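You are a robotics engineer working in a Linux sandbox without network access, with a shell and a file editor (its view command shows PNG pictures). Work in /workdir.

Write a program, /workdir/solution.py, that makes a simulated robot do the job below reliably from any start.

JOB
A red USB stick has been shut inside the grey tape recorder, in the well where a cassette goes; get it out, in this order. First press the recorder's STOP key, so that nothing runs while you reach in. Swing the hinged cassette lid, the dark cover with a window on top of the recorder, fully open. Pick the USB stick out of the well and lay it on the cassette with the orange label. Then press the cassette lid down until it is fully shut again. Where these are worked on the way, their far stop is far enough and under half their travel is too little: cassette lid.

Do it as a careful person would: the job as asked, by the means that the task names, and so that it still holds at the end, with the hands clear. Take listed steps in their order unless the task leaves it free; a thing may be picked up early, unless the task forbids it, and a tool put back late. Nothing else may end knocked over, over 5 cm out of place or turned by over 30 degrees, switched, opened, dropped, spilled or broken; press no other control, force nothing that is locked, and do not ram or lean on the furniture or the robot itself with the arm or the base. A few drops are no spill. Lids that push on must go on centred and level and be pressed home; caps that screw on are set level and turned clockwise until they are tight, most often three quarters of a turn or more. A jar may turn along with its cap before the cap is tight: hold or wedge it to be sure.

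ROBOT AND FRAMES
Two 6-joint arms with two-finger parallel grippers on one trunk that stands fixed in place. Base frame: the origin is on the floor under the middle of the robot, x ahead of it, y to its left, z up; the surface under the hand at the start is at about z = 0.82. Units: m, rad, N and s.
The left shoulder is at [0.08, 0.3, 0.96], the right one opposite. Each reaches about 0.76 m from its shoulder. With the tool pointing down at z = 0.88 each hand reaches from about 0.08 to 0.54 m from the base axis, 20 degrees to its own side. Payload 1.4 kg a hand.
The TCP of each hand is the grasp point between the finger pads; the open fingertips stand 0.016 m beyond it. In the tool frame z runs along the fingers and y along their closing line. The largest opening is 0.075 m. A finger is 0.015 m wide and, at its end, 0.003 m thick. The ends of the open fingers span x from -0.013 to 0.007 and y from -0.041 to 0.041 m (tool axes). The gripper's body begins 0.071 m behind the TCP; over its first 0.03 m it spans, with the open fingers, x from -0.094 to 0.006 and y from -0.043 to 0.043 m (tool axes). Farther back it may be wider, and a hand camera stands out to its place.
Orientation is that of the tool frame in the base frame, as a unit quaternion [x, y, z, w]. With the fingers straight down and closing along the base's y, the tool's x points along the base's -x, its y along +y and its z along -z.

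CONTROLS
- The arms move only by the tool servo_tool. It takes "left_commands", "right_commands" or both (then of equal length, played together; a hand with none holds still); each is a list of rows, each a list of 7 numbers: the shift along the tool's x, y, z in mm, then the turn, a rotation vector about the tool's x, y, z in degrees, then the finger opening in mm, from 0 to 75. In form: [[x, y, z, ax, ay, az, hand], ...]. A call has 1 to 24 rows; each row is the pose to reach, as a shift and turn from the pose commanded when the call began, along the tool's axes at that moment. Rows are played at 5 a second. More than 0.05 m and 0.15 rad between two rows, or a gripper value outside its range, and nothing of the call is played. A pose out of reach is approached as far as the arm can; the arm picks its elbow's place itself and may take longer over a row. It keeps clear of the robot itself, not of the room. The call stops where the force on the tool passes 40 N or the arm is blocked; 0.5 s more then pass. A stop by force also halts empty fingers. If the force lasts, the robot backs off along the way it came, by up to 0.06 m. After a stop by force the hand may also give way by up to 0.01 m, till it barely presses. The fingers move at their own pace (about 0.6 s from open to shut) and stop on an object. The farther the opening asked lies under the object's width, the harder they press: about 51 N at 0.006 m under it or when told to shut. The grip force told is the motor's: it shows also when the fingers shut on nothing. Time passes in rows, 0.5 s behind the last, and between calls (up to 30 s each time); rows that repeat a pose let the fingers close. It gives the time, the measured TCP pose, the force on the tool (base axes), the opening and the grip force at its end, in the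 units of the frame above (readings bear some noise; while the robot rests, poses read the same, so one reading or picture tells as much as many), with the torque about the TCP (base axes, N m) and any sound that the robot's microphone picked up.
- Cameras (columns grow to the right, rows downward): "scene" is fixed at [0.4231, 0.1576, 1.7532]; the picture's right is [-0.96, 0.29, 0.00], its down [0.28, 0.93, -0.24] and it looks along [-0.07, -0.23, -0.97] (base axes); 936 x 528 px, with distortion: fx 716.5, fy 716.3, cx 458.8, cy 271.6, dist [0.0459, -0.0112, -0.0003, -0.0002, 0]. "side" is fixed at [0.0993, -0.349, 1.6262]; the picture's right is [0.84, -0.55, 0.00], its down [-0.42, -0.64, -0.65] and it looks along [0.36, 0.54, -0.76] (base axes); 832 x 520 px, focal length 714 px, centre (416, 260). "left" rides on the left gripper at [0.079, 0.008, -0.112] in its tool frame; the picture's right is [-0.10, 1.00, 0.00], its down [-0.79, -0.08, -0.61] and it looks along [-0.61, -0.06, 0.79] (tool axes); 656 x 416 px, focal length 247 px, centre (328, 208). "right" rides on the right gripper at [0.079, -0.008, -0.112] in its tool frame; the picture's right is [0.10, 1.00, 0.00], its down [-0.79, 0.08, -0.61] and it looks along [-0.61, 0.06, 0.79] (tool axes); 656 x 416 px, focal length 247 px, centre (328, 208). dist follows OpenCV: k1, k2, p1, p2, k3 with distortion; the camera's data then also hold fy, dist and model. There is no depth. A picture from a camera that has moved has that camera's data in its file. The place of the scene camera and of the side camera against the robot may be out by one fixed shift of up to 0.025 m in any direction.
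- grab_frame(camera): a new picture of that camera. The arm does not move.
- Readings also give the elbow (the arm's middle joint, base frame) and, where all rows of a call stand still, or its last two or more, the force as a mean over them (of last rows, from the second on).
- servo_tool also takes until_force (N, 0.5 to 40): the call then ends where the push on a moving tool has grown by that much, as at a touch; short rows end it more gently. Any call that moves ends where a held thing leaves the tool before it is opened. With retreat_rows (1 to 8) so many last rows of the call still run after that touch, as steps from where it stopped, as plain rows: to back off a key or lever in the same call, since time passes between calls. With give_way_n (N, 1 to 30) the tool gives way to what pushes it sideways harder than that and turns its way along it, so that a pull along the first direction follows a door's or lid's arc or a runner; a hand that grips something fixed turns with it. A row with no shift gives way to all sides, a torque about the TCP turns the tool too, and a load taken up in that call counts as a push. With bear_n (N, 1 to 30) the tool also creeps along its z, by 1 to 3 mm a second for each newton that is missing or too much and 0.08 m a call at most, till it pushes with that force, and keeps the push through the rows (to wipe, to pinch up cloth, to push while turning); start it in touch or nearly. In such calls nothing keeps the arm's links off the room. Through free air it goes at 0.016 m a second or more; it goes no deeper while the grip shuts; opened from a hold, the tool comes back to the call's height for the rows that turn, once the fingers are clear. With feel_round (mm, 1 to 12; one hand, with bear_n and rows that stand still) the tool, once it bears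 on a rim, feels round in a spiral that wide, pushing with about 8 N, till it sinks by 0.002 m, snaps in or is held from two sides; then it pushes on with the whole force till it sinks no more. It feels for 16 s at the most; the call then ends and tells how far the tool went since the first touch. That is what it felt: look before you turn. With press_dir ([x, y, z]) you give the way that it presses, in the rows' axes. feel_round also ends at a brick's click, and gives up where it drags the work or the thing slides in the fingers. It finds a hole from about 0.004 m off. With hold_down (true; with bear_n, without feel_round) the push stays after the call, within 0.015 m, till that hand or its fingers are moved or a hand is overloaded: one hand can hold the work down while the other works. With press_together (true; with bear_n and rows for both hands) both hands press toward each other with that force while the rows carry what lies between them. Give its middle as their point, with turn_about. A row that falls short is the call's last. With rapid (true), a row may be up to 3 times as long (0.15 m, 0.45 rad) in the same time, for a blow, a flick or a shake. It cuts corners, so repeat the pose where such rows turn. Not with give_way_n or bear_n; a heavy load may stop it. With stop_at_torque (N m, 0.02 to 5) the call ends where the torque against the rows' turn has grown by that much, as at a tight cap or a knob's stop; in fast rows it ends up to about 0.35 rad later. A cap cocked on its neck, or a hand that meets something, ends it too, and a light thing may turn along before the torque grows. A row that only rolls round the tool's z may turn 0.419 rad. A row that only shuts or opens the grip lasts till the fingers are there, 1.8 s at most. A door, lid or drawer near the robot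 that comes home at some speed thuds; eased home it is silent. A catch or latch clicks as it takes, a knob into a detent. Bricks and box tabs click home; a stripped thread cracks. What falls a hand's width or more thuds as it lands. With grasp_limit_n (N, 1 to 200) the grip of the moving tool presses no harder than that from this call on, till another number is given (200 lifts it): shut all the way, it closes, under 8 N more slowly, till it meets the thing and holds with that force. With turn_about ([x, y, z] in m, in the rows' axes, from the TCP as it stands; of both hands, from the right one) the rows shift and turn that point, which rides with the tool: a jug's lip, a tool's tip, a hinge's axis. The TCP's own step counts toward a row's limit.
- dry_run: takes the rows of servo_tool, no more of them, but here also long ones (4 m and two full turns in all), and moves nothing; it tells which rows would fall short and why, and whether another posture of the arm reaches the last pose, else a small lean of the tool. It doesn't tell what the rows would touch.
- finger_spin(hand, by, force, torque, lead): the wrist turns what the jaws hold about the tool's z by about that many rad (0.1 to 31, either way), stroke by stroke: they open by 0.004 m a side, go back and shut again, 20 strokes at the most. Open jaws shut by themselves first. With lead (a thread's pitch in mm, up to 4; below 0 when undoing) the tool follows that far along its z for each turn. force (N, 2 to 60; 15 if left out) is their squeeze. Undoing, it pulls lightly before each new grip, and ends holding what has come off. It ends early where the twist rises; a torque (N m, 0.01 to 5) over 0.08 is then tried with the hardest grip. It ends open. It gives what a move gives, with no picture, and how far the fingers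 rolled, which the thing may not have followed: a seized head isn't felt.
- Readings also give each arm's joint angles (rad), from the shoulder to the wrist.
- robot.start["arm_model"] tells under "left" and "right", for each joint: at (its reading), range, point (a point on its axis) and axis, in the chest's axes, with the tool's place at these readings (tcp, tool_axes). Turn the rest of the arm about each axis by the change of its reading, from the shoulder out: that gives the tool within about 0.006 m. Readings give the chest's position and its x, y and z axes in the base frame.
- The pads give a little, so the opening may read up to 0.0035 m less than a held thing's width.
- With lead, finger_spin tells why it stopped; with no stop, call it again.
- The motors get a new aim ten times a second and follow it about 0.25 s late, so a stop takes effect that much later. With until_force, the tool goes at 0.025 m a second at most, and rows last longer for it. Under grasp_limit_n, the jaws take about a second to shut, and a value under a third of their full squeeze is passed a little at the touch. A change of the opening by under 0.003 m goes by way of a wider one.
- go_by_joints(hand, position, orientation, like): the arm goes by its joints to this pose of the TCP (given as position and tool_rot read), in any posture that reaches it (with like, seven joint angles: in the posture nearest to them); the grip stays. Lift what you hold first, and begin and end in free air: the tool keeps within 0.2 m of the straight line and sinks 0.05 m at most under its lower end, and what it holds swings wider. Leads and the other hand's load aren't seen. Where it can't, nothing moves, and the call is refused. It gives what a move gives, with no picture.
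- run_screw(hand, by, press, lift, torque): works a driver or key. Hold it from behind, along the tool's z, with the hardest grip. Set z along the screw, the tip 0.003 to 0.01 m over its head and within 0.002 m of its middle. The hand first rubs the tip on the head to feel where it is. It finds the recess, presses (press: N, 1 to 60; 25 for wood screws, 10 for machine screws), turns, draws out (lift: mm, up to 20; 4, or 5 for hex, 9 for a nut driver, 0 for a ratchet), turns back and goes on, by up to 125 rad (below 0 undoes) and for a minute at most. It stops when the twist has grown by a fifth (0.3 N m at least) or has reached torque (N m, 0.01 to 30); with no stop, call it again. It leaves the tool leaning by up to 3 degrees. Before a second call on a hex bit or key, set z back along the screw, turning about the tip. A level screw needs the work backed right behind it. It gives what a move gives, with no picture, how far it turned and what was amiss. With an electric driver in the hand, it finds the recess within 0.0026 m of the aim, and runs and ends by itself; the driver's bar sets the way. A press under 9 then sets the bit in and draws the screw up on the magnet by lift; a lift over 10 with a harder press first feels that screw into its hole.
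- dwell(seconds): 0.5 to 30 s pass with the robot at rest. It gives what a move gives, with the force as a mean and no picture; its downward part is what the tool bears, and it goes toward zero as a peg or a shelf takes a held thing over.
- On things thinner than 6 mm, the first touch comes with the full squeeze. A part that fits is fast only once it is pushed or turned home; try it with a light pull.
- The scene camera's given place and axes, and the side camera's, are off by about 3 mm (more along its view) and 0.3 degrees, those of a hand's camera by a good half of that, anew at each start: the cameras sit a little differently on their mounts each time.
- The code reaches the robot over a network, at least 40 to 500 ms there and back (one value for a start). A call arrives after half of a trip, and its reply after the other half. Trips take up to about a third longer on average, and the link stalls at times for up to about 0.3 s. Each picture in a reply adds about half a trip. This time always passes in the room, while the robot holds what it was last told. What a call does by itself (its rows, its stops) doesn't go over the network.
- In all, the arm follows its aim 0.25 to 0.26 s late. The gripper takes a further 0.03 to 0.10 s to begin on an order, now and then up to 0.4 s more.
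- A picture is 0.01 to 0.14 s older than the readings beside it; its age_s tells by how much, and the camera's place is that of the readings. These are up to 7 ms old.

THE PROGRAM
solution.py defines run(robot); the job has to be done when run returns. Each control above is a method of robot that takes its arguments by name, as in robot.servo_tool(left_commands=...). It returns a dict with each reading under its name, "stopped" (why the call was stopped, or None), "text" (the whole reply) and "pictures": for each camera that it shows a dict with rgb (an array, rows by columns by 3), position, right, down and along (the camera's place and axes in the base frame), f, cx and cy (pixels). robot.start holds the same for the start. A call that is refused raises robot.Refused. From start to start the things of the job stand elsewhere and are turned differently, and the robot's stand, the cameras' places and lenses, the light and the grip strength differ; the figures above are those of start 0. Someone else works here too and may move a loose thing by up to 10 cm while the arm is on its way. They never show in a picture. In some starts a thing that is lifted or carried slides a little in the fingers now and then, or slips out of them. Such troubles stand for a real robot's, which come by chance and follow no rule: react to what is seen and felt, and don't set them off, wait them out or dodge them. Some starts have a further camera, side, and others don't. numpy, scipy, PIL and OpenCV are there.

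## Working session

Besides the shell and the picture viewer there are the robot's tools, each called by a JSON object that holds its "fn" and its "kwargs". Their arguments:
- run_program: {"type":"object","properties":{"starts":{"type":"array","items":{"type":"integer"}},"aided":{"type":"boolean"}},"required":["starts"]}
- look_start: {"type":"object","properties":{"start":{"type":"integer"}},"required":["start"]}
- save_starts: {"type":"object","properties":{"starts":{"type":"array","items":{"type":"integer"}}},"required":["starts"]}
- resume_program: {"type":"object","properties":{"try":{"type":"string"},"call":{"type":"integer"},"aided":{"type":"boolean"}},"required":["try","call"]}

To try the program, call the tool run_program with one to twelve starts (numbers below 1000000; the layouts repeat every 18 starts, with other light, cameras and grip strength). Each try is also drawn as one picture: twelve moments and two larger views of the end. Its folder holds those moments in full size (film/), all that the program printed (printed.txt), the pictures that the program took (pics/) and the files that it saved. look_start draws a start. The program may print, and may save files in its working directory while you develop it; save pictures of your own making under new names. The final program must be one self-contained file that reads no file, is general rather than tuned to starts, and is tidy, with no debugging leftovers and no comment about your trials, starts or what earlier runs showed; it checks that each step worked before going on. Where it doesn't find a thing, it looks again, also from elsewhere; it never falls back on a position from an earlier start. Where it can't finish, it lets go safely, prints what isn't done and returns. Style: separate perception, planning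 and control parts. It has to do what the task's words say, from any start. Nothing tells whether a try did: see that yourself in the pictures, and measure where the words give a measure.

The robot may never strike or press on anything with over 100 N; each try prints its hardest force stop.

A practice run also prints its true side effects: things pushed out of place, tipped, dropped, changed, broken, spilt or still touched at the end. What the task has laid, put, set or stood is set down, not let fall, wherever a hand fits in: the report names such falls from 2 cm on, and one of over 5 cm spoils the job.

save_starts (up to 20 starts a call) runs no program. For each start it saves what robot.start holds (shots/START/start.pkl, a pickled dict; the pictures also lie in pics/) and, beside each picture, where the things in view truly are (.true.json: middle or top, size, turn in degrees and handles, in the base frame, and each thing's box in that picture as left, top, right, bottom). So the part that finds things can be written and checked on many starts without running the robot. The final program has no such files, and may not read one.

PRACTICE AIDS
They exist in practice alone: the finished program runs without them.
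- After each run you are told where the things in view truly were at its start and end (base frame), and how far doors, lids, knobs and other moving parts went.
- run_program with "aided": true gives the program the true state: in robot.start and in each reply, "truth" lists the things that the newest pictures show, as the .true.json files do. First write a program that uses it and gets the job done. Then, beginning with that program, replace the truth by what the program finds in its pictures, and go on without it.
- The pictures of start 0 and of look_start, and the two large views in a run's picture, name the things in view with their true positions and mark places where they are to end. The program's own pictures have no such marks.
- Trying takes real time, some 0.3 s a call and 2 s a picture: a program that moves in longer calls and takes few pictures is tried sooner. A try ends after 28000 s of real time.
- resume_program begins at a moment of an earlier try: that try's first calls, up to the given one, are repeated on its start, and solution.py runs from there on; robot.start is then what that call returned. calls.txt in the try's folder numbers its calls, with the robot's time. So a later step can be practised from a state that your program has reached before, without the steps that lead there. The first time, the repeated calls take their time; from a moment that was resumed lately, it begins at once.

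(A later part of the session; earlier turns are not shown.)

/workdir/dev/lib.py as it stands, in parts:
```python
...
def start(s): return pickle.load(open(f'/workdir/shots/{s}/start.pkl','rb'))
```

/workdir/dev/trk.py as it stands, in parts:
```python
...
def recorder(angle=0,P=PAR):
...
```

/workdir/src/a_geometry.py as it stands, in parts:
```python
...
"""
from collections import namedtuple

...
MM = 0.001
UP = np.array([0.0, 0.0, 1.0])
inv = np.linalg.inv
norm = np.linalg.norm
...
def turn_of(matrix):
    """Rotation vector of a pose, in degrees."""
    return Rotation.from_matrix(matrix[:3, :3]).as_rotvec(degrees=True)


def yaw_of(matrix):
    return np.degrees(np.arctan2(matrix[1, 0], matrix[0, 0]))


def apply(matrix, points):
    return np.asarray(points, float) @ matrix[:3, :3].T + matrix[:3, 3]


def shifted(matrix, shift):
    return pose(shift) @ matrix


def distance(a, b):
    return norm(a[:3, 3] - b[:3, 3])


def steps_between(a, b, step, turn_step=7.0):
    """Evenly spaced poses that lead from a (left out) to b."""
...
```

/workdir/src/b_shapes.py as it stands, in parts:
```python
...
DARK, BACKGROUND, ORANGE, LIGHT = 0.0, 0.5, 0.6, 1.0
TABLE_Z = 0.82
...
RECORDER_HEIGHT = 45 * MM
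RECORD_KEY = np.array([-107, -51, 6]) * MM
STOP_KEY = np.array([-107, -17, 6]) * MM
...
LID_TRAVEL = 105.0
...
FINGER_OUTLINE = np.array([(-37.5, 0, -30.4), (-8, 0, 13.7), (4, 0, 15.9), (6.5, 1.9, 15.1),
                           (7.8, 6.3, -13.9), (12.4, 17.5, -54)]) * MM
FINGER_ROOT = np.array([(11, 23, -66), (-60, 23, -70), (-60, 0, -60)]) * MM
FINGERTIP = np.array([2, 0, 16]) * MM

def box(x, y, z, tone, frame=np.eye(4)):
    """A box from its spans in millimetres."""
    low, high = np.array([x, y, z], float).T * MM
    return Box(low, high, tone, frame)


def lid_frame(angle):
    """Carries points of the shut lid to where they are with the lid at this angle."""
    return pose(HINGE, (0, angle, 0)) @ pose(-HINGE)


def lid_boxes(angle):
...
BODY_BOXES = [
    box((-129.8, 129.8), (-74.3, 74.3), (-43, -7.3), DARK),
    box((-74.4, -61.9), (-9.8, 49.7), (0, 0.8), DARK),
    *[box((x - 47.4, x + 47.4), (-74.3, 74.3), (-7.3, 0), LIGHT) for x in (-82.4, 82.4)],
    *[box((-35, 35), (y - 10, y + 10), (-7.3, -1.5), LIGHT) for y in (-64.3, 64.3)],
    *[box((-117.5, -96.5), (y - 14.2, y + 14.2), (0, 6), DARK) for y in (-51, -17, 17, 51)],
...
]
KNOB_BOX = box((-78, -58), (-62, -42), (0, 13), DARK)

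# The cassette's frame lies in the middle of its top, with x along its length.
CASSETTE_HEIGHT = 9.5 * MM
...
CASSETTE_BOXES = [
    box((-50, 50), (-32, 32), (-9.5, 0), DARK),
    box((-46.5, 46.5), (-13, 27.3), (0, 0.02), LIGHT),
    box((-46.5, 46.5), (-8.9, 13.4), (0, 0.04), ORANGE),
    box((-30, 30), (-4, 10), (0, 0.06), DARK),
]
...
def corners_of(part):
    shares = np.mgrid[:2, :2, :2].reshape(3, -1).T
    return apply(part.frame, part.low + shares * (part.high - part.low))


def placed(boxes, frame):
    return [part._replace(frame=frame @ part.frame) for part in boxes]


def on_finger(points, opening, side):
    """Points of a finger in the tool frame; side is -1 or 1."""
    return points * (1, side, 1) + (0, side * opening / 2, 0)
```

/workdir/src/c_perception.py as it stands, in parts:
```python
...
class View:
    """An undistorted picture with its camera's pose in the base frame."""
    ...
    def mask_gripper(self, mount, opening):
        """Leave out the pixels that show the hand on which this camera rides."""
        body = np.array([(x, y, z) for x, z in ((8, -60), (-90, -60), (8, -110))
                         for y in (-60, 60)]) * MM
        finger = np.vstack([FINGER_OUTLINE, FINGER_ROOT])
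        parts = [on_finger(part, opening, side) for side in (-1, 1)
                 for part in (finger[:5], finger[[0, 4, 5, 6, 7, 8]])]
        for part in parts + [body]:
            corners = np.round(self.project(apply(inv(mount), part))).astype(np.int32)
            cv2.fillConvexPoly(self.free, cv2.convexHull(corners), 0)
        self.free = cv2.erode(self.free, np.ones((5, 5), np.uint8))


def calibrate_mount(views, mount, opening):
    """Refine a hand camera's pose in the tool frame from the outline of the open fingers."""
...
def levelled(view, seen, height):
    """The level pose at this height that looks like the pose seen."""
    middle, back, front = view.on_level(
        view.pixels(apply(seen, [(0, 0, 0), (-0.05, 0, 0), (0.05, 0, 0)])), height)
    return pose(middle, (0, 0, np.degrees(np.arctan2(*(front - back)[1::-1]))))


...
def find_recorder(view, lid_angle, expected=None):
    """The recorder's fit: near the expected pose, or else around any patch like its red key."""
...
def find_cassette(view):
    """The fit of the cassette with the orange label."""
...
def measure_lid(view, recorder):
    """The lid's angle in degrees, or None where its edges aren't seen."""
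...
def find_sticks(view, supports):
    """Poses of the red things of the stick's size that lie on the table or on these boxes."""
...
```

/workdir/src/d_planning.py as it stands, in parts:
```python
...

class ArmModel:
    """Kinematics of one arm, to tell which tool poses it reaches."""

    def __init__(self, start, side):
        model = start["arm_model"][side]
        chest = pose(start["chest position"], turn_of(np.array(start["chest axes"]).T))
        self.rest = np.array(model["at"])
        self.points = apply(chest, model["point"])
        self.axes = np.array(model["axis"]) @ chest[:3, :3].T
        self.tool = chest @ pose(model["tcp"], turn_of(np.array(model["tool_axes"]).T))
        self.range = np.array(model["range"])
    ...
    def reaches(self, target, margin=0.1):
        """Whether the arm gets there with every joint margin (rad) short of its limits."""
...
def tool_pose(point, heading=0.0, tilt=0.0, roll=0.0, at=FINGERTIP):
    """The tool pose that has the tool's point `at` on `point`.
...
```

```bash
cd /workdir; cat >> src/d_planning.py <<'E'
def filled(corners, step=12 * MM):
    """Points along all lines between these corners."""
    return np.vstack([np.linspace(a, b, 2 + int(norm(b - a) / step))
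                      for a, b in itertools.combinations(corners, 2)])


def hand_hull(mount, opening, with_tips):
    """Points that fill the gripper and its camera, in the tool frame."""
    camera = corners_of(box((-16, 16), (-16, 16), (-28, 6), DARK, mount))
    stalk = np.array([mount[:3, 3], (0, 0, -0.11)])
    body = corners_of(box((-94, 6), (-43, 43), (-110, -71), DARK))
    fingers = [on_finger(part, opening, side) for side in (-1, 1) for part in FINGER_PARTS]
    points = np.vstack([filled(part) for part in (camera, stalk, body, *fingers)])
    return points if with_tips else points[points[:, 2] < -25 * MM]


def clearance(points, obstacles):
    """The least distance from these points to the table or one of the boxes."""
    gaps = [points[:, 2].min() - TABLE_Z]
    for part in obstacles:
        local = apply(inv(part.frame), points)
        gaps.append(norm(local - np.clip(local, part.low, part.high), axis=1).min())
    return min(gaps)


def plan_route(arm, hull, start, goal, obstacles):
    """Waypoints of a low route to the goal that keeps the hull off the obstacles, or None."""
    def at_height(tool, height):
        return shifted(tool, UP * (height - tool[2, 3]))

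    routes = [[goal]]
    for height in max(start[2, 3], goal[2, 3]) + np.arange(0, 0.13, 0.02):
        routes += [[at_height(start, height), goal], [at_height(goal, height), goal],
                   [at_height(start, height), at_height(goal, height), goal]]
    at_ends = min(clearance(apply(tool, hull), obstacles) for tool in (start, goal))
    for wanted in (16 * MM, 8 * MM):
        for route in routes:
            path = [tool for a, b in zip([start] + route, route)
                    for tool in steps_between(a, b, 15 * MM)]
            if (all(clearance(apply(tool, hull), obstacles) > min(wanted, at_ends - MM) for tool in path)
                    and all(arm.reaches(tool, 0.0) for tool in path[::-2])):
                return route
    return None


def least_tilted(arm, poses_for, least):
    """The poses that poses_for(tilt) gives for the smallest tilt at which all are in reach."""
    for tilt in np.arange(least, 56, 2.5):
        poses = poses_for(tilt)
        if all(arm.reaches(tool) for tool in poses):
            return poses
    raise Unfinished("the recorder is out of reach")


def plan_overview(arm, recorder):
    """Where the hand's camera sees the keys, the well and the lid at any angle."""
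    return least_tilted(arm, lambda tilt: [recorder @ tool_pose((-0.075, 0, 0.085), 0, tilt)], 25)[0]


def plan_key_press(arm, recorder):
    """The pose above the STOP key and the one on it."""
    return least_tilted(arm, lambda tilt: [recorder @ tool_pose(STOP_KEY + UP * height, 0, tilt)
                                           for height in (HOVER, 0)], 10)


def plan_lid_lift(arm, recorder, angle):
    """The pose above the lid's tab, then those that pinch its sides and raise it half-way."""
    tab, pad = np.array([-50.5, 0, 9]) * MM, np.array([0, 0, 12.5]) * MM

    def poses_for(tilt):
        arc = [recorder @ tool_pose(apply(lid_frame(a), tab), 0, tilt, at=pad)
               for a in np.linspace(angle, LID_LIFTED, 11)]
        return [shifted(arc[0], UP * HOVER)] + arc

    return least_tilted(arm, poses_for, 25)


def plan_lid_push(arm, recorder, angle):
    """The pose before the half-open lid, then those that push its rim on to the far stop."""
    rim, finger = np.array([-42, 0, 1]) * MM, np.array([-14.5, 0, 4]) * MM

    def poses_for(tilt):
        arc = [tool_pose(apply(lid_frame(a), rim), 0, tilt, at=finger)
               for a in np.linspace(angle, LID_TRAVEL, 13)]
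        return [recorder @ tool for tool in [shifted(arc[0], (-0.025, 0, 0))] + arc]

    return least_tilted(arm, poses_for, 37.5)


def plan_lid_shut(arm, recorder, angle):
    """Poses that reach over the lid's rim, draw it forward and end on top of the shut lid."""
    rim, corner = np.array([-42, 0, 9.3]) * MM, np.array([6.5, 0, 15]) * MM

    def poses_for(most):
        def behind(a, shift=(0, 0, 0)):
            tilt = most - 12 * (1 - a / LID_TRAVEL) ** 2
            slope = np.radians(min(a, 90 - tilt))
            overlap = (11 + 6 * a / LID_TRAVEL) * MM * np.array([np.cos(slope), 0, -np.sin(slope)])
            return recorder @ tool_pose(apply(lid_frame(a), rim) + overlap + shift, 0, tilt, at=corner)

        gap = 7 * MM * lid_frame(angle)[:3, 2]
        return ([behind(angle, (-0.045, 0, 0.038)), behind(angle, (-0.007, 0, 0.032)),
                 behind(angle, gap)] + [behind(a) for a in np.arange(angle, 6, -6)] + [behind(0)])

    return least_tilted(arm, poses_for, 35)


def workable(hand, tool, obstacles):
    """Whether the hand can come down to this pose from above, touching only with its tips."""
    return (clearance(apply(tool, hand.upper_hull), obstacles) > 7 * MM
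            and hand.arm.reaches(shifted(tool, UP * (HOVER + 10 * MM))) and hand.arm.reaches(tool))


def plan_grasp(hand, stick, recorder, obstacles):
    """The pose that takes the stick across its width, or None."""
    local = inv(recorder) @ stick
    along = 0.0
    if in_well(local[:3, 3]):
        between_spindles = (np.array([0, 3 * MM, 0]) - local[:3, 3]) @ local[:3, 0]
        along = np.clip(between_spindles, -10 * MM, 10 * MM)
    point = apply(stick, (along, 0, 0))
    outward = point - hand.arm.points[0]
    lean_axis = stick[:3, 0] * np.sign(np.cross(outward, UP) @ stick[:3, 0])
    headings = yaw_of(stick) + (np.array([0, 180]) if stick[:3, 0] @ outward > 0 else np.array([180, 0]))
    for lean, heading, tilt in itertools.product((2, 6, 12, 20), headings, (28, 20, 36, 10, 44, 0, 50)):
        tool = pose(point, lean * lean_axis) @ tool_pose((0, 0, 0), heading, tilt)
        if workable(hand, tool, obstacles):
            return tool
    return None


def plan_lay(hand, spot, obstacles, most_slant=22):
    """The pose that sets the held stick down on the spot, level and along its x if it can be."""
    level_tilt = np.degrees(np.arctan2(-hand.held[0, 2], -hand.held[2, 2]))
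    outward = np.degrees(np.arctan2(*(spot[:3, 3] - hand.arm.points[0])[1::-1]))

    def cost(choice):
        swing, slant = choice
        askew = abs((outward + swing - yaw_of(spot) + 90) % 180 - 90)
        return abs(slant) + 0.05 * askew + 0.03 * abs(swing)

    choices = itertools.product(range(-60, 61, 15), range(-most_slant, most_slant + 1, 2))
    for swing, slant in sorted(choices, key=cost):
        tool = tool_pose(spot[:3, 3], outward + swing, level_tilt + slant)
        if workable(hand, tool, obstacles):
            return tool
    return None


E
python3 - <<'E'
import re
def sub(f,a,b):
    s=open(f).read(); assert s.count(a)==1,(f,a,s.count(a)); open(f,'w').write(s.replace(a,b))
sub('src/a_geometry.py','from collections','import itertools\nfrom collections')
sub('src/d_planning.py','''=

class ArmModel:'''.replace('=\n\n','=\n\n\n'),'''=

HOVER = 25 * MM
LID_LIFTED = 48.0


class Unfinished(Exception):
    """The job can't go on."""


class ArmModel:''')
sub('src/b_shapes.py','FINGERTIP = np.array([2, 0, 16]) * MM','FINGER_PARTS = (FINGER_OUTLINE[:5], np.vstack([FINGER_OUTLINE[[0, 4, 5]], FINGER_ROOT]))\nFINGERTIP = np.array([4, 0, 16]) * MM')
sub('src/b_shapes.py','def placed(','''def recorder_hull(lid_angle):
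    """Solid boxes that enclose the recorder."""
    return [box((-130, 130), (-75, 75), (-45, 0), DARK), box((-118, -96), (-66, 66), (0, 6), DARK),
            box((-78, -58), (-62, -42), (0, 13), DARK), box((26, 39), (-69, 69), (0, 14), DARK),
            box((-42, 33), (-60, 60), (1, 9.5), DARK, lid_frame(lid_angle)), lid_boxes(lid_angle)[0]]


def in_well(point):
    """Whether a point in the recorder's frame lies over the floor of its well."""
    return abs(point[0]) < 35 * MM and abs(point[1]) < 55 * MM


def placed(''')
sub('src/b_shapes.py','KNOB_BOX = box((-78, -58), (-62, -42), (0, 13), DARK)\n','')
sub('src/c_perception.py','''        finger = np.vstack([FINGER_OUTLINE, FINGER_ROOT])
        parts = [on_finger(part, opening, side) for side in (-1, 1)
                 for part in (finger[:5], finger[[0, 4, 5, 6, 7, 8]])]
        for part in parts + [body]:''','''        fingers = [on_finger(part, opening, side) for side in (-1, 1) for part in FINGER_PARTS]
        for part in fingers + [body]:''')
E
cat > src/e_control.py <<'E'
# ======================================================================================
# Control
# ======================================================================================

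WIDE = 75 * MM
ASTRIDE_TAB = 58 * MM
ASTRIDE_STICK = 33 * MM


class Slipped(Exception):
    """The stick has left the fingers."""


class Hand:
    """One arm with its camera. Its poses are the readings less the error last seen in them."""

    def __init__(self, robot, side):
        self.robot, self.side = robot, side
        self.arm = ArmModel(robot.start, side)
        self.height_error, self.turn_error = 0.0, np.eye(3)
        self._read(robot.start)
        self.command, self.grip = self.reading, self.opening
        self.parking = shifted(self.reading, (-0.07, 0 if side == "left" else -0.1, 0.08))
        self.open_views = [View(robot.start["pictures"][side])]
        self.given_mount = self.mount = inv(self.reading) @ self.open_views[0].pose
        self.upper_hull = hand_hull(self.mount, ASTRIDE_STICK, with_tips=False)
        self.held = None  # the stick's pose in the tool frame
        self.clicks = 0

    def _read(self, reply):
        turn = Rotation.from_quat(reply[self.side + "_tool_rot"]).as_rotvec(degrees=True)
        self.reading = pose(reply[self.side + "_position"], turn)
        self.force = np.array(reply[self.side + "_ft_force"])
        self.opening = reply[self.side + "_opening"]

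    @property
    def pose(self):
        true = shifted(self.reading, UP * self.height_error)
        true[:3, :3] = self.turn_error @ true[:3, :3]
        return true

    def _as_read(self, true):
        read = shifted(true, -UP * self.height_error)
        read[:3, :3] = self.turn_error.T @ read[:3, :3]
        return read

    def hull(self, opening):
        points = hand_hull(self.mount, opening, with_tips=True)
        if self.held is None:
            return points
        return np.vstack([points, apply(self.held, filled(corners_of(STICK_HULL)))])

    def look(self):
        view = View(self.robot.grab_frame(camera=self.side)["pictures"][self.side])
        if self.opening > WIDE - MM and len(self.open_views) < 5:
            self.open_views.append(view)
            self.mount = calibrate_mount(self.open_views, self.given_mount, WIDE)
        view.pose = self.pose @ self.mount
        view.mask_gripper(self.mount, self.opening)
        return view

    def anchor(self, view, seen, height, yaw):
        """Learn the readings' error from a thing that lies level at this height and yaw.

        Corrects the view's pose too, and gives the thing's pose.
        """
        thing = pose((*seen[:2, 3], height), (0, 0, yaw))
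        true = thing @ inv(seen) @ self.pose
        self.height_error = true[2, 3] - self.reading[2, 3]
        self.turn_error = true[:3, :3] @ self.reading[:3, :3].T
        view.pose = self.pose @ self.mount
        return shifted(thing, (self.pose - true)[:3, 3])

    def play(self, commands, grip=None, **options):
        """Send commanded poses as rows; gives the last reply."""
        self.grip = float(np.clip(self.grip if grip is None else grip, 0, WIDE))
        for first in range(0, len(commands), 24):
            batch = commands[first:first + 24]
            rows = [np.r_[change[:3, 3] / MM, turn_of(change), round(self.grip / MM, 2)].tolist()
                    for change in inv(self.command) @ np.array(batch)]
            reply = self.robot.servo_tool(**{self.side + "_commands": rows}, **options)
            self._read(reply)
            self.clicks += "click" in str(reply.get("heard"))
            cut_short = reply["stopped"] or distance(self.reading, batch[-1]) > 28 * MM
            self.command = self.reading if cut_short else batch[-1]
            if self.held is not None and self.opening < 4 * MM:
                self.held = None
                raise Slipped
            if cut_short:
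                break
        return reply

    def follow(self, targets, grip=None, step=25 * MM):
        commands = [self.command]
        for target in targets:
            commands += steps_between(commands[-1], self._as_read(target), step)
        self.play(commands[1:], grip)

    def nudge(self, shift, step=6 * MM):
        self.play(steps_between(self.command, shifted(self.command, shift), step))

    def set_grip(self, opening, force=30):
        self.play([self.command], opening, grasp_limit_n=force)

    def settle(self, target, tolerance=1.2 * MM, tries=6):
        """Lead the command past the joints' friction till the tool is at the target."""
        for _ in range(tries):
            error = (target - self.pose)[:3, 3]
            if norm(error) < tolerance or distance(self.command, self.reading) > 14 * MM:
                break
            self.nudge(0.8 * error)

    def touch_down(self, target, early=7 * MM, late=5 * MM):
        """Sink towards the target in small steps till the tool stalls; tells whether it did.

        A touch is looked for from `early` above the target to `late` below it.
        """
        step = 2 * MM
        above = shifted(target, UP * (early + 2 * MM))
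        if self.pose[2, 3] > above[2, 3]:
            self.settle(above, 2 * MM, 4)
        heights = [self.pose[2, 3]]
        while heights[-1] > target[2, 3] - late:
            self.nudge((*np.clip(0.5 * (target - self.pose)[:2, 3], -step, step), -step))
            heights.append(self.pose[2, 3])
            pressing = self.reading[2, 3] - self.command[2, 3] > 7 * MM
            if len(heights) > 3 and heights[-4] - heights[-1] < step and pressing:
                return True
        return False


E
cat > src/f_job.py <<'E'
# ======================================================================================
# The job
# ======================================================================================

LID_OPEN, LID_SHUT = 102.0, 1.0
RECORDER_Z = TABLE_Z + RECORDER_HEIGHT
CASSETTE_Z = TABLE_Z + CASSETTE_HEIGHT


class Workplace:
    """What is known of the things, and the looks and free moves that keep it up to date."""

    def __init__(self, robot):
        self.robot = robot
        self.left, self.right = self.hands = Hand(robot, "left"), Hand(robot, "right")
        self.fixed_cameras = [name for name in ("scene", "side") if name in robot.start["pictures"]]
        self.recorder = self.cassette = None
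        self.lid_angle = 0.0

    def obstacles(self):
        return [] if self.recorder is None else placed(recorder_hull(self.lid_angle), self.recorder)

    def travel(self, hand, goal, grip=None):
        """Move through free air; tells whether the hand got there."""
        hull = hand.hull(hand.opening if grip is None else grip)
        for _ in range(3):
            route = plan_route(hand.arm, hull, hand.pose, goal, self.obstacles())
            if route is None:
                return False
            hand.follow(route, grip)
            if distance(hand.pose, goal) < 15 * MM:
                return True
        return False

    def park(self, hand):
        if distance(hand.pose, hand.parking) > 20 * MM:
            self.travel(hand, hand.parking)

    def fixed_views(self):
        for name in self.fixed_cameras:
            yield View(self.robot.grab_frame(camera=name)["pictures"][name])

    def all_views(self):
        """Views from ever more places: the fixed cameras, these past parked arms, the hands."""
        if any(distance(hand.pose, hand.parking) > 20 * MM for hand in self.hands):
            yield from self.fixed_views()
        for hand in self.hands:
            self.park(hand)
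        yield from self.fixed_views()
        for hand, inward in zip(self.hands, (-1, 1)):
            for reach, heading in ((0.3, 15), (0.3, 45), (0.3, 70), (0.44, 55), (0.42, 35)):
                ahead = apply(pose(turn=(0, 0, inward * heading)), (reach, 0, 0))
                point = np.r_[(hand.arm.points[0] + ahead)[:2], TABLE_Z + 0.15]
                if self.travel(hand, tool_pose(point, inward * heading, 150 * (reach - 0.27))):
                    yield hand.look()
            self.park(hand)

    def search(self, name, find):
        for view in self.all_views():
            found = find(view)
            if found is not None:
                self.park(self.right)
                return view, found
        raise Unfinished(f"the {name} is nowhere to be seen")

    def search_recorder(self):
        view, fit = self.search("recorder", lambda view: find_recorder(view, self.lid_angle))
        self.recorder = levelled(view, fit.pose, RECORDER_Z)

    def search_cassette(self):
        view, fit = self.search("orange cassette", find_cassette)
        self.cassette = levelled(view, fit.pose, CASSETTE_Z)

    def sight_recorder(self, hand, view):
        """Place the hand against the recorder from its view; tells whether that shows it."""
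        fit = find_recorder(view, self.lid_angle, self.recorder)
        if fit:
            as_it_stood = abs(yaw_of(inv(self.recorder) @ fit.pose)) < 8
            yaw = yaw_of(self.recorder if as_it_stood else fit.pose)
            self.recorder = hand.anchor(view, fit.pose, RECORDER_Z, yaw)
        return bool(fit)

    def sight_cassette(self, hand, view):
        fit = find_cassette(view)
        if fit:
            self.cassette = hand.anchor(view, fit.pose, CASSETTE_Z, yaw_of(fit.pose))
        return bool(fit)

    def sight_stick(self, view, near, within):
        """The stick's pose, if this view shows it close enough to a point."""
        supports = placed(BODY_BOXES, self.recorder) + placed(CASSETTE_BOXES, self.cassette)
        key = apply(self.recorder, RECORD_KEY)
        sticks = [stick for stick in find_sticks(view, supports)
                  if norm((stick[:3, 3] - near)[:2]) < within and norm(stick[:3, 3] - key) > 15 * MM]
        return min(sticks, key=lambda stick: norm(stick[:3, 3] - near), default=None)

    def approach_recorder(self, plan, grip):
        """Bring the left hand to the first of plan()'s poses, planned anew from what it sees.

        Gives the poses and the view from there.
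        """
        hand = self.left
        for _ in range(5):
            self.travel(hand, plan()[0], grip)
            view = hand.look()
            if not self.sight_recorder(hand, view):
                self.search_recorder()
                continue
            poses = plan()
            if distance(hand.pose, poses[0]) < 18 * MM:
                return poses, view
        raise Unfinished("the hand doesn't get to its place at the recorder")

    def inspect_lid(self):
        """Measure the lid's angle; gives the view."""
        for shift in ((0, 0, 0), (-0.03, 0.03, 0), (-0.03, -0.03, 0)):
            _, view = self.approach_recorder(
                lambda: [plan_overview(self.left.arm, self.recorder @ pose(shift))], WIDE)
            angle = measure_lid(view, self.recorder)
            if angle is not None:
                self.lid_angle = angle
                return view
        raise Unfinished("the lid can't be made out")


def press_stop(place):
    hand = place.left
    place.inspect_lid()
    for _ in range(3):
        (above, key), _ = place.approach_recorder(lambda: plan_key_press(hand.arm, place.recorder), 0)
        hand.follow([above])
        before = hand.clicks
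        if hand.touch_down(key) and hand.clicks == before:
            hand.nudge(-UP * 6 * MM)
        clicked = hand.clicks > before and norm((hand.pose - key)[:2, 3]) < 8 * MM
        hand.follow([above], step=10 * MM)
        if clicked:
            return
    raise Unfinished("the STOP key doesn't click")


def lift_lid(place):
    """Pinch the tab's sides lightly, so that it pivots between the pads, and raise the lid."""
    hand = place.left
    (above, pinch, *arc), _ = place.approach_recorder(
        lambda: plan_lid_lift(hand.arm, place.recorder, place.lid_angle), ASTRIDE_TAB)
    hand.follow([shifted(pinch, UP * 12 * MM)], step=8 * MM)
    hand.settle(shifted(pinch, UP * 10 * MM), 2 * MM, 3)
    hand.settle(pinch)
    hand.set_grip(0, force=6)
    if 30 * MM < hand.opening < 42 * MM:
        hand.follow(arc, step=8 * MM)
        place.lid_angle = LID_LIFTED
    hand.set_grip(ASTRIDE_TAB)
    hand.follow([hand.pose @ pose((0, 0, -HOVER))], step=10 * MM)


def push_lid(place, beyond):
    """Push the half-open lid to its far stop, with a finger on either side of the tab."""
    hand = place.left
    (before, *arc), _ = place.approach_recorder(
        lambda: plan_lid_push(hand.arm, place.recorder, place.lid_angle), ASTRIDE_TAB)
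    forward = place.recorder[:3, 0]
    hand.follow([before] + arc, step=8 * MM)
    hand.settle(shifted(arc[-1], forward * beyond), tries=3)
    place.lid_angle = LID_TRAVEL
    hand.follow([shifted(arc[-1], -forward * 0.04)], step=12 * MM)


def open_lid(place):
    for attempt in range(7):
        if place.lid_angle < 30:
            lift_lid(place)
        elif place.lid_angle < LID_OPEN:
            push_lid(place, beyond=attempt * MM)
        place.inspect_lid()
        if place.lid_angle >= LID_OPEN:
            return
    raise Unfinished(f"the lid stays at {place.lid_angle:.0f} degrees")


def shut_lid(place):
    hand = place.left
    place.inspect_lid()
    for attempt in range(4):
        *arc, shut = plan_lid_shut(hand.arm, place.recorder, place.lid_angle)
        place.travel(hand, arc[0], ASTRIDE_TAB)
        hand.follow(arc[:3], step=10 * MM)
        hand.settle(arc[2], 2.5 * MM, 3)
        hand.follow(arc[2:], step=9 * MM)
        if hand.touch_down(shut):
            hand.nudge(-UP * (3 + 3 * attempt) * MM)
        place.lid_angle = 0.0
        hand.follow([shifted(shut, UP * HOVER)], step=10 * MM)
        place.inspect_lid()
        if place.lid_angle <= LID_SHUT:
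            return
    raise Unfinished(f"the lid stays at {place.lid_angle:.0f} degrees")


def pick_stick(place, hand, stick):
    """Take the stick and lift it; tells whether the hand holds it."""
    for _ in range(4):
        grasp = plan_grasp(hand, stick, place.recorder, place.obstacles())
        if grasp is None or not place.travel(hand, shifted(grasp, UP * HOVER), ASTRIDE_STICK):
            return False
        view = hand.look()
        place.sight_recorder(hand, view) or place.sight_cassette(hand, view)
        stick = place.sight_stick(view, stick[:3, 3], 0.12)
        if stick is None:
            return False
        grasp = plan_grasp(hand, stick, place.recorder, place.obstacles())
        if grasp is not None and distance(hand.pose, shifted(grasp, UP * HOVER)) < 12 * MM:
            break
    else:
        return False
    hand.follow([shifted(grasp, UP * 17 * MM)], step=8 * MM)
    hand.settle(shifted(grasp, UP * 15 * MM), 2 * MM, 3)
    hand.touch_down(grasp)
    hand.nudge(UP * 3 * MM)
    hand.set_grip(0, force=25)
    if 6 * MM < hand.opening < 24 * MM:
        hand.held = inv(hand.pose) @ stick
    else:
        hand.set_grip(ASTRIDE_STICK)
    hand.follow([shifted(hand.pose, UP * (HOVER + 10 * MM))], step=8 * MM)
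    return hand.held is not None


def set_down(hand, lay):
    """Lower the held stick till it rests, let go and draw back."""
    hand.follow([shifted(lay, UP * 20 * MM)], step=8 * MM)
    hand.touch_down(lay, early=12 * MM, late=8 * MM)
    if hand.pose[2, 3] > lay[2, 3] + 3 * MM:
        hand.set_grip(0, force=4)  # a light hold lets a slanting stick pivot flat
        hand.touch_down(lay, early=12 * MM)
    hand.nudge(UP * 3 * MM)
    hand.held = None
    hand.set_grip(ASTRIDE_STICK)
    hand.follow([shifted(hand.pose, UP * (HOVER + 10 * MM))], step=8 * MM)


def lay_on_cassette(place, hand):
    """Carry the stick to the cassette and lay it there; False where that is out of reach."""
    for _ in range(6):
        lay = plan_lay(hand, place.cassette, place.obstacles())
        if lay is None or not place.travel(hand, shifted(lay, UP * (HOVER + 10 * MM))):
            return False
        if not place.sight_cassette(hand, hand.look()):
            place.search_cassette()
            continue
        miss = place.cassette[:3, 3] - apply(lay, FINGERTIP)
        if norm(miss) < 15 * MM:
            set_down(hand, shifted(lay, miss))
            return True
    return False


def on_cassette(place, stick):
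    return np.all(np.abs((inv(place.cassette) @ stick)[:2, 3]) < (25 * MM, 17 * MM))


def move_stick(place):
    last_seen = place.recorder[:3, 3]
    hand = place.left
    for _ in range(8):
        view = hand.look()
        place.sight_cassette(hand, view) if _ else None
        stick = place.sight_stick(view, last_seen, 0.15)
        if stick is None:
            _, stick = place.search("USB stick", lambda view: place.sight_stick(view, last_seen, 0.2))
        if on_cassette(place, stick):
            return
        try:
            if pick_stick(place, hand, stick) and not lay_on_cassette(place, hand):
                raise Unfinished("the cassette is out of reach")
        except Slipped:
            print("The stick slipped out of the fingers.")
        last_seen = hand.pose[:3, 3]
    raise Unfinished("the stick doesn't stay on the cassette")


def run(robot):
    steps = [("press STOP", press_stop), ("open the lid", open_lid),
             ("lay the stick on the cassette", move_stick), ("shut the lid", shut_lid)]
    place = Workplace(robot)
    try:
        for hand in place.hands:
            hand.follow([shifted(hand.pose, UP * 0.05), hand.parking])
        place.search_recorder()
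        place.search_cassette()
        while steps:
            steps[0][1](place)
            print("Done:", steps.pop(0)[0])
    except (Unfinished, robot.Refused) as reason:
        print(f"Not done: {', '.join(name for name, _ in steps)} ({reason}).")
    place.park(place.left)
E
sed -i 's/^STICK_HALF_LENGTH = .*/STICK_HULL = box((-36, 36), (-9, 9), (0, 9), DARK)/' src/b_shapes.py
cat > dev/logtail.py <<'E'

import pickle
np.set_printoptions(precision=1,suppress=True,linewidth=200)
LOG=[]; TXT=[]
def say(*a): TXT.append(' '.join(str(x) for x in a))
_print=print
def print(*a): say(*a); _print(*a)
def PP(m): return None if m is None else (str(m[:3,3]*1000)+' %.0f'%yaw_of(m))
class _Rob:
    def __init__(s,r): s._r=r
    def __getattr__(s,k): return getattr(s._r,k)
    def servo_tool(s,**k):
        r=s._r.servo_tool(**k); s.last=r; return r
    def grab_frame(s,camera):
        r=s._r.grab_frame(camera=camera)
        T={t['name']:t for t in r.get('truth') or []}
        say('PIC',sum(e['kind']=='pic' for e in LOG),camera,*[(n[:3],T[n]['centre'],T[n].get('yaw'),T[n].get('tilt')) if n!='cassette lid' else T[n]['now'] for n in('cassette lid','usb stick','tape recorder','orange cassette') if n in T])
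        LOG.append(dict(kind='pic',cam=camera,c=r['pictures'][camera],truth=T)); return r
_play=Hand.play
def _p(s,commands,grip=None,**o):
    try: return _play(s,commands,grip,**o)
    finally:
        r=s.robot.last
        extra=[l for l in r['text'].split('\n') if not l.startswith(('left_','right_','left joints allow','right joints allow','chest','clock'))]
        LOG.append(dict(kind='go',hand=s.side,cmd=s.command,reading=s.reading,pose=s.pose,r={k:v for k,v in r.items() if k!='pictures'}))
        say(' ' if not(extra or r['stopped']) else '!',s.side[0],r['clock'],len(commands),apply(s.pose,FINGERTIP)*1000,'lag',(s.reading-s.command)[:3,3]*1000,'f',np.array(r[s.side+'_ft_force']),'op',round(s.opening*1000,1),r[s.side+'_grip_force'],r['stopped'] or '',extra or '')
Hand.play=_p
_look=Hand.look
def _l(s,*a,**k):
    m=s.mount; v=_look(s,*a,**k); [e for e in LOG if e['kind']=='pic'][-1].update(reading=s.reading,pose=s.pose,mount=s.mount,opening=s.opening)
    if m is not s.mount: say('mount',(s.given_mount@inv(s.mount))[:3,3]*1000,turn_of(s.given_mount@inv(s.mount)))
    return v
Hand.look=_l
def _wrap(ns,name,fmt):
    f=ns[name] if isinstance(ns,dict) else getattr(ns,name)
    def g(*a,**k):
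        r=f(*a,**k); say(name,fmt(r,*a)); return r
    if isinstance(ns,dict): ns[name]=g
    else: setattr(ns,name,g)
_G=globals()
for _n in('find_recorder','find_cassette'): _wrap(_G,_n,lambda r,*a: r and (PP(r.pose),round(float(r.share),2),r.count))
_wrap(_G,'measure_lid',lambda r,*a:r)
_wrap(_G,'find_sticks',lambda r,*a:[PP(x) for x in r])
_wrap(_G,'plan_route',lambda r,*a:r and len(r))
for _n in('plan_grasp','plan_lay'): _wrap(_G,_n,lambda r,*a: None if r is None else (str(apply(r,FINGERTIP)*1000),'tilt %.0f'%np.degrees(np.arccos(-r[2,2])),'head %.0f'%((yaw_of(r))%360-180)))
_wrap(Hand,'anchor',lambda r,s,*a:(PP(r),round(float(s.height_error)*1000,1),str(turn_of(s.turn_error))))
_wrap(Hand,'touch_down',lambda r,s,t,*a:(r,str((s.pose-t)[:3,3]*1000)))
_wrap(Hand,'settle',lambda r,s,t,*a:str((s.pose-t)[:3,3]*1000))
_wrap(Hand,'set_grip',lambda r,s,*a:round(s.opening*1000,1))
_run=run
def run(robot):
    try: _run(_Rob(robot))
    finally:
        pickle.dump(LOG,open('log.pkl','wb')); open('log.txt','w').write('\n'.join(TXT)+'\n')
E
cat > dev/build.sh <<'E'
cd /workdir; cat src/[a-z]_*.py "$@" > solution.py; python3 -c "import solution"
E
bash dev/build.sh dev/logtail.py
```

```text
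(no output)
```

{"fn": "run_program", "kwargs": {"starts": [0], "aided": true}}

```text
start 0: the program ran to its end; ended at 159 s after 122 calls; force stops 0; side effects: none; picture: runs/005_start0/film.png
truly, at the start (base frame, m): tape stop key middle [0.443, 0.063, 0.868], slid to -0.0 (shut 0.0, open 0.002); cassette lid middle [0.541, 0.08, 0.873], turned to -0.0 degrees (shut 0.0, open 105.0); usb stick middle [0.541, 0.085, 0.862], turned -89.0 degrees; orange cassette middle [0.444, -0.076, 0.825], turned 79.0 degrees; tape play key middle [0.443, 0.131, 0.868], slid to -0.0 (shut 0.0, open 0.002); crumpled lyric sheet middle [0.59, 0.255, 0.841], turned -90.0 degrees; tape rewind key middle [0.443, 0.097, 0.868], slid to -0.0 (shut 0.0, open 0.002); green-tipped rechargeable cell middle [0.604, -0.342, 0.827], turned -82.0 degrees; green-tipped rechargeable cell middle [0.613, -0.382, 0.827], turned -102.0 degrees; headphone plug middle [0.6, -0.468, 0.826], turned -90.0 degrees; tape recorder middle [0.55, 0.08, 0.849], turned -90.0 degrees; tape record key middle [0.443, 0.029, 0.868], slid to -0.0 (shut 0.0, open 0.002); tape volume knob middle [0.482, 0.028, 0.871], turned to 135.0 degrees (shut 0.0, open 270.0); yellow lead plug middle [0.618, -0.12, 0.826], turned -90.0 degrees; guitar pick middle [0.678, -0.416, 0.821], turned -60.0 degrees; metronome start key middle [0.71, -0.279, 0.847], slid to -0.0 (shut 0.0, open 0.002)
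truly, at the end (base frame, m): tape stop key middle [0.443, 0.063, 0.868], slid to -0.0 (shut 0.0, open 0.002); cassette lid middle [0.541, 0.08, 0.873], turned to -0.0 degrees (shut 0.0, open 105.0); usb stick middle [0.445, -0.078, 0.835], turned -91.0 degrees; orange cassette middle [0.445, -0.077, 0.825], turned 79.0 degrees; tape play key middle [0.443, 0.131, 0.868], slid to -0.0 (shut 0.0, open 0.002); tape rewind key middle [0.443, 0.097, 0.868], slid to -0.0 (shut 0.0, open 0.002); crumpled lyric sheet middle [0.59, 0.255, 0.841], turned -90.0 degrees; headphone plug middle [0.6, -0.468, 0.826], turned -90.0 degrees; tape record key middle [0.443, 0.029, 0.868], slid to -0.0 (shut 0.0, open 0.002); green-tipped rechargeable cell middle [0.604, -0.342, 0.827], turned -82.0 degrees; green-tipped rechargeable cell middle [0.613, -0.382, 0.827], turned -102.0 degrees; tape volume knob middle [0.482, 0.028, 0.871], turned to 135.0 degrees (shut 0.0, open 270.0); tape recorder middle [0.55, 0.08, 0.849], turned -90.0 degrees; guitar pick middle [0.678, -0.416, 0.821], turned -60.0 degrees; headphone cord middle [0.646, -0.573, 0.823]; tempo knob middle [0.714, -0.316, 0.853], turned to 68.0 degrees (shut 0.0, open 270.0)
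truly, parts that move: tape stop key slides from 0 (shut) to 2 (open) mm: -0 at the start, -0 to 2 on the way, -0 at the end; cassette lid turns from 0 (shut) to 105 (open) degrees: -0 at the start, -0 to 105 on the way, -0 at the end; tape play key slides from 0 (shut) to 2 (open) mm: -0 at the start, -0 to -0 on the way, -0 at the end; tape rewind key slides from 0 (shut) to 2 (open) mm: -0 at the start, -0 to -0 on the way, -0 at the end; tape record key slides from 0 (shut) to 2 (open) mm: -0 at the start, -0 to -0 on the way, -0 at the end; tape volume knob turns from 0 (shut) to 270 (open) degrees: 135 at the start, 135 to 135 on the way, 135 at the end; metronome start key slides from 0 (shut) to 2 (open) mm: -0 at the start, -0 to -0 on the way, -0 at the end; tempo knob turns from 0 (shut) to 270 (open) degrees: 68 at the start, 68 to 68 on the way, 68 at the end
Done: press STOP
Done: open the lid
Done: lay the stick on the cassette
Done: shut the lid
```

```bash
cd /workdir && wc -l src/*.py dev/logtail.py && cat dev/build.sh && cat src/a_geometry.py src/b_shapes.py
```

```text
   60 src/a_geometry.py
   95 src/b_shapes.py
  332 src/c_perception.py
  209 src/d_planning.py
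  131 src/e_control.py
  297 src/f_job.py
   54 dev/logtail.py
 1178 total
cd /workdir; cat src/[a-z]_*.py "$@" > solution.py; python3 -c "import solution"
"""Get the USB stick out of the tape recorder and lay it on the orange cassette.

The parts, in order: geometry, shapes of the things, perception, planning, control, the job.
Lengths are in metres and poses are 4 x 4 matrices, unless a comment says otherwise.
"""
import itertools
from collections import namedtuple

import cv2
import numpy as np
from scipy.optimize import least_squares
from scipy.spatial.transform import Rotation

# ======================================================================================
# Geometry
# ======================================================================================

MM = 0.001
UP = np.array([0.0, 0.0, 1.0])
inv = np.linalg.inv
norm = np.linalg.norm


def pose(position=(0, 0, 0), turn=(0, 0, 0)):
    """Pose from a position and a rotation vector in degrees."""
    matrix = np.eye(4)
    matrix[:3, :3] = Rotation.from_rotvec(turn, degrees=True).as_matrix()
    matrix[:3, 3] = position
    return matrix


def turn_of(matrix):
    """Rotation vector of a pose, in degrees."""
    return Rotation.from_matrix(matrix[:3, :3]).as_rotvec(degrees=True)


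def yaw_of(matrix):
    return np.degrees(np.arctan2(matrix[1, 0], matrix[0, 0]))


def apply(matrix, points):
    return np.asarray(points, float) @ matrix[:3, :3].T + matrix[:3, 3]


def shifted(matrix, shift):
    return pose(shift) @ matrix


def distance(a, b):
    return norm(a[:3, 3] - b[:3, 3])


def steps_between(a, b, step, turn_step=7.0):
    """Evenly spaced poses that lead from a (left out) to b."""
    change = inv(a) @ b
    turn = turn_of(change)
    count = int(np.ceil(max(1, distance(a, b) / step, norm(turn) / turn_step)))
    return [a @ pose(change[:3, 3] * k / count, turn * k / count) for k in range(1, count + 1)]


# ======================================================================================
# Shapes of the things
# ======================================================================================

Box = namedtuple("Box", "low high tone frame")
DARK, BACKGROUND, ORANGE, LIGHT = 0.0, 0.5, 0.6, 1.0
TABLE_Z = 0.82

# The recorder's frame lies in the middle of its top, with x from the keys to the speaker.
RECORDER_HEIGHT = 45 * MM
RECORD_KEY = np.array([-107, -51, 6]) * MM
STOP_KEY = np.array([-107, -17, 6]) * MM
HINGE = np.array([33, 0, 11]) * MM
LID_TRAVEL = 105.0
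WELL_FLOOR = -7 * MM

# Outline of a finger as its hand's camera sees it: tool x, outward from its pad, tool z.
FINGER_OUTLINE = np.array([(-37.5, 0, -30.4), (-8, 0, 13.7), (4, 0, 15.9), (6.5, 1.9, 15.1),
                           (7.8, 6.3, -13.9), (12.4, 17.5, -54)]) * MM
FINGER_ROOT = np.array([(11, 23, -66), (-60, 23, -70), (-60, 0, -60)]) * MM
FINGER_PARTS = (FINGER_OUTLINE[:5], np.vstack([FINGER_OUTLINE[[0, 4, 5]], FINGER_ROOT]))
FINGERTIP = np.array([4, 0, 16]) * MM


def box(x, y, z, tone, frame=np.eye(4)):
    """A box from its spans in millimetres."""
    low, high = np.array([x, y, z], float).T * MM
    return Box(low, high, tone, frame)


def lid_frame(angle):
    """Carries points of the shut lid to where they are with the lid at this angle."""
    return pose(HINGE, (0, angle, 0)) @ pose(-HINGE)


def lid_boxes(angle):
    spans = [((-53.8, -42), (-17.7, 17.7), (7.1, 11.1)),
             ((-42, -39), (-59.4, 59.4), (1, 5.5)),
             ((-42, -15.5), (-59.4, 59.4), (5.5, 9.3)),
             ((21, 30), (-59.4, 59.4), (5.5, 9.3)),
             *[((-15.5, 21), (y - 9.7, y + 9.7), (5.5, 9.3)) for y in (-49.7, 49.7)],
             *[((-33, 30), (y - 1.4, y + 1.4), (-1, 5.5)) for y in (-58, 58)]]
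    return [box(*span, DARK, lid_frame(angle)) for span in spans]


BODY_BOXES = [
    box((-129.8, 129.8), (-74.3, 74.3), (-43, -7.3), DARK),
    box((-74.4, -61.9), (-9.8, 49.7), (0, 0.8), DARK),
    *[box((x - 47.4, x + 47.4), (-74.3, 74.3), (-7.3, 0), LIGHT) for x in (-82.4, 82.4)],
    *[box((-35, 35), (y - 10, y + 10), (-7.3, -1.5), LIGHT) for y in (-64.3, 64.3)],
    *[box((-117.5, -96.5), (y - 14.2, y + 14.2), (0, 6), DARK) for y in (-51, -17, 17, 51)],
    *[box((26.5, 38.5), (y - 4, y + 4), (0, 12), DARK) for y in (-65, 65)],
]

# The cassette's frame lies in the middle of its top, with x along its length.
CASSETTE_HEIGHT = 9.5 * MM
BAND_CENTRE = np.array([0, 2.2, 0]) * MM
CASSETTE_BOXES = [
    box((-50, 50), (-32, 32), (-9.5, 0), DARK),
    box((-46.5, 46.5), (-13, 27.3), (0, 0.02), LIGHT),
    box((-46.5, 46.5), (-8.9, 13.4), (0, 0.04), ORANGE),
    box((-30, 30), (-4, 10), (0, 0.06), DARK),
]

# The stick's frame lies under the middle of its red body, with x along its length.
STICK_BODY = box((-22, 22), (-8.5, 8.5), (0.5, 8.5), DARK)
STICK_HULL = box((-36, 36), (-9, 9), (0, 9), DARK)


def corners_of(part):
    shares = np.mgrid[:2, :2, :2].reshape(3, -1).T
    return apply(part.frame, part.low + shares * (part.high - part.low))


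def recorder_hull(lid_angle):
    """Solid boxes that enclose the recorder."""
    return [box((-130, 130), (-75, 75), (-45, 0), DARK), box((-118, -96), (-66, 66), (0, 6), DARK),
            box((-78, -58), (-62, -42), (0, 13), DARK), box((26, 39), (-69, 69), (0, 14), DARK),
            box((-42, 33), (-60, 60), (1, 9.5), DARK, lid_frame(lid_angle)), lid_boxes(lid_angle)[0]]


def in_well(point):
    """Whether a point in the recorder's frame lies over the floor of its well."""
    return abs(point[0]) < 35 * MM and abs(point[1]) < 55 * MM


def placed(boxes, frame):
    return [part._replace(frame=frame @ part.frame) for part in boxes]


def on_finger(points, opening, side):
    """Points of a finger in the tool frame; side is -1 or 1."""
    return points * (1, side, 1) + (0, side * opening / 2, 0)
```

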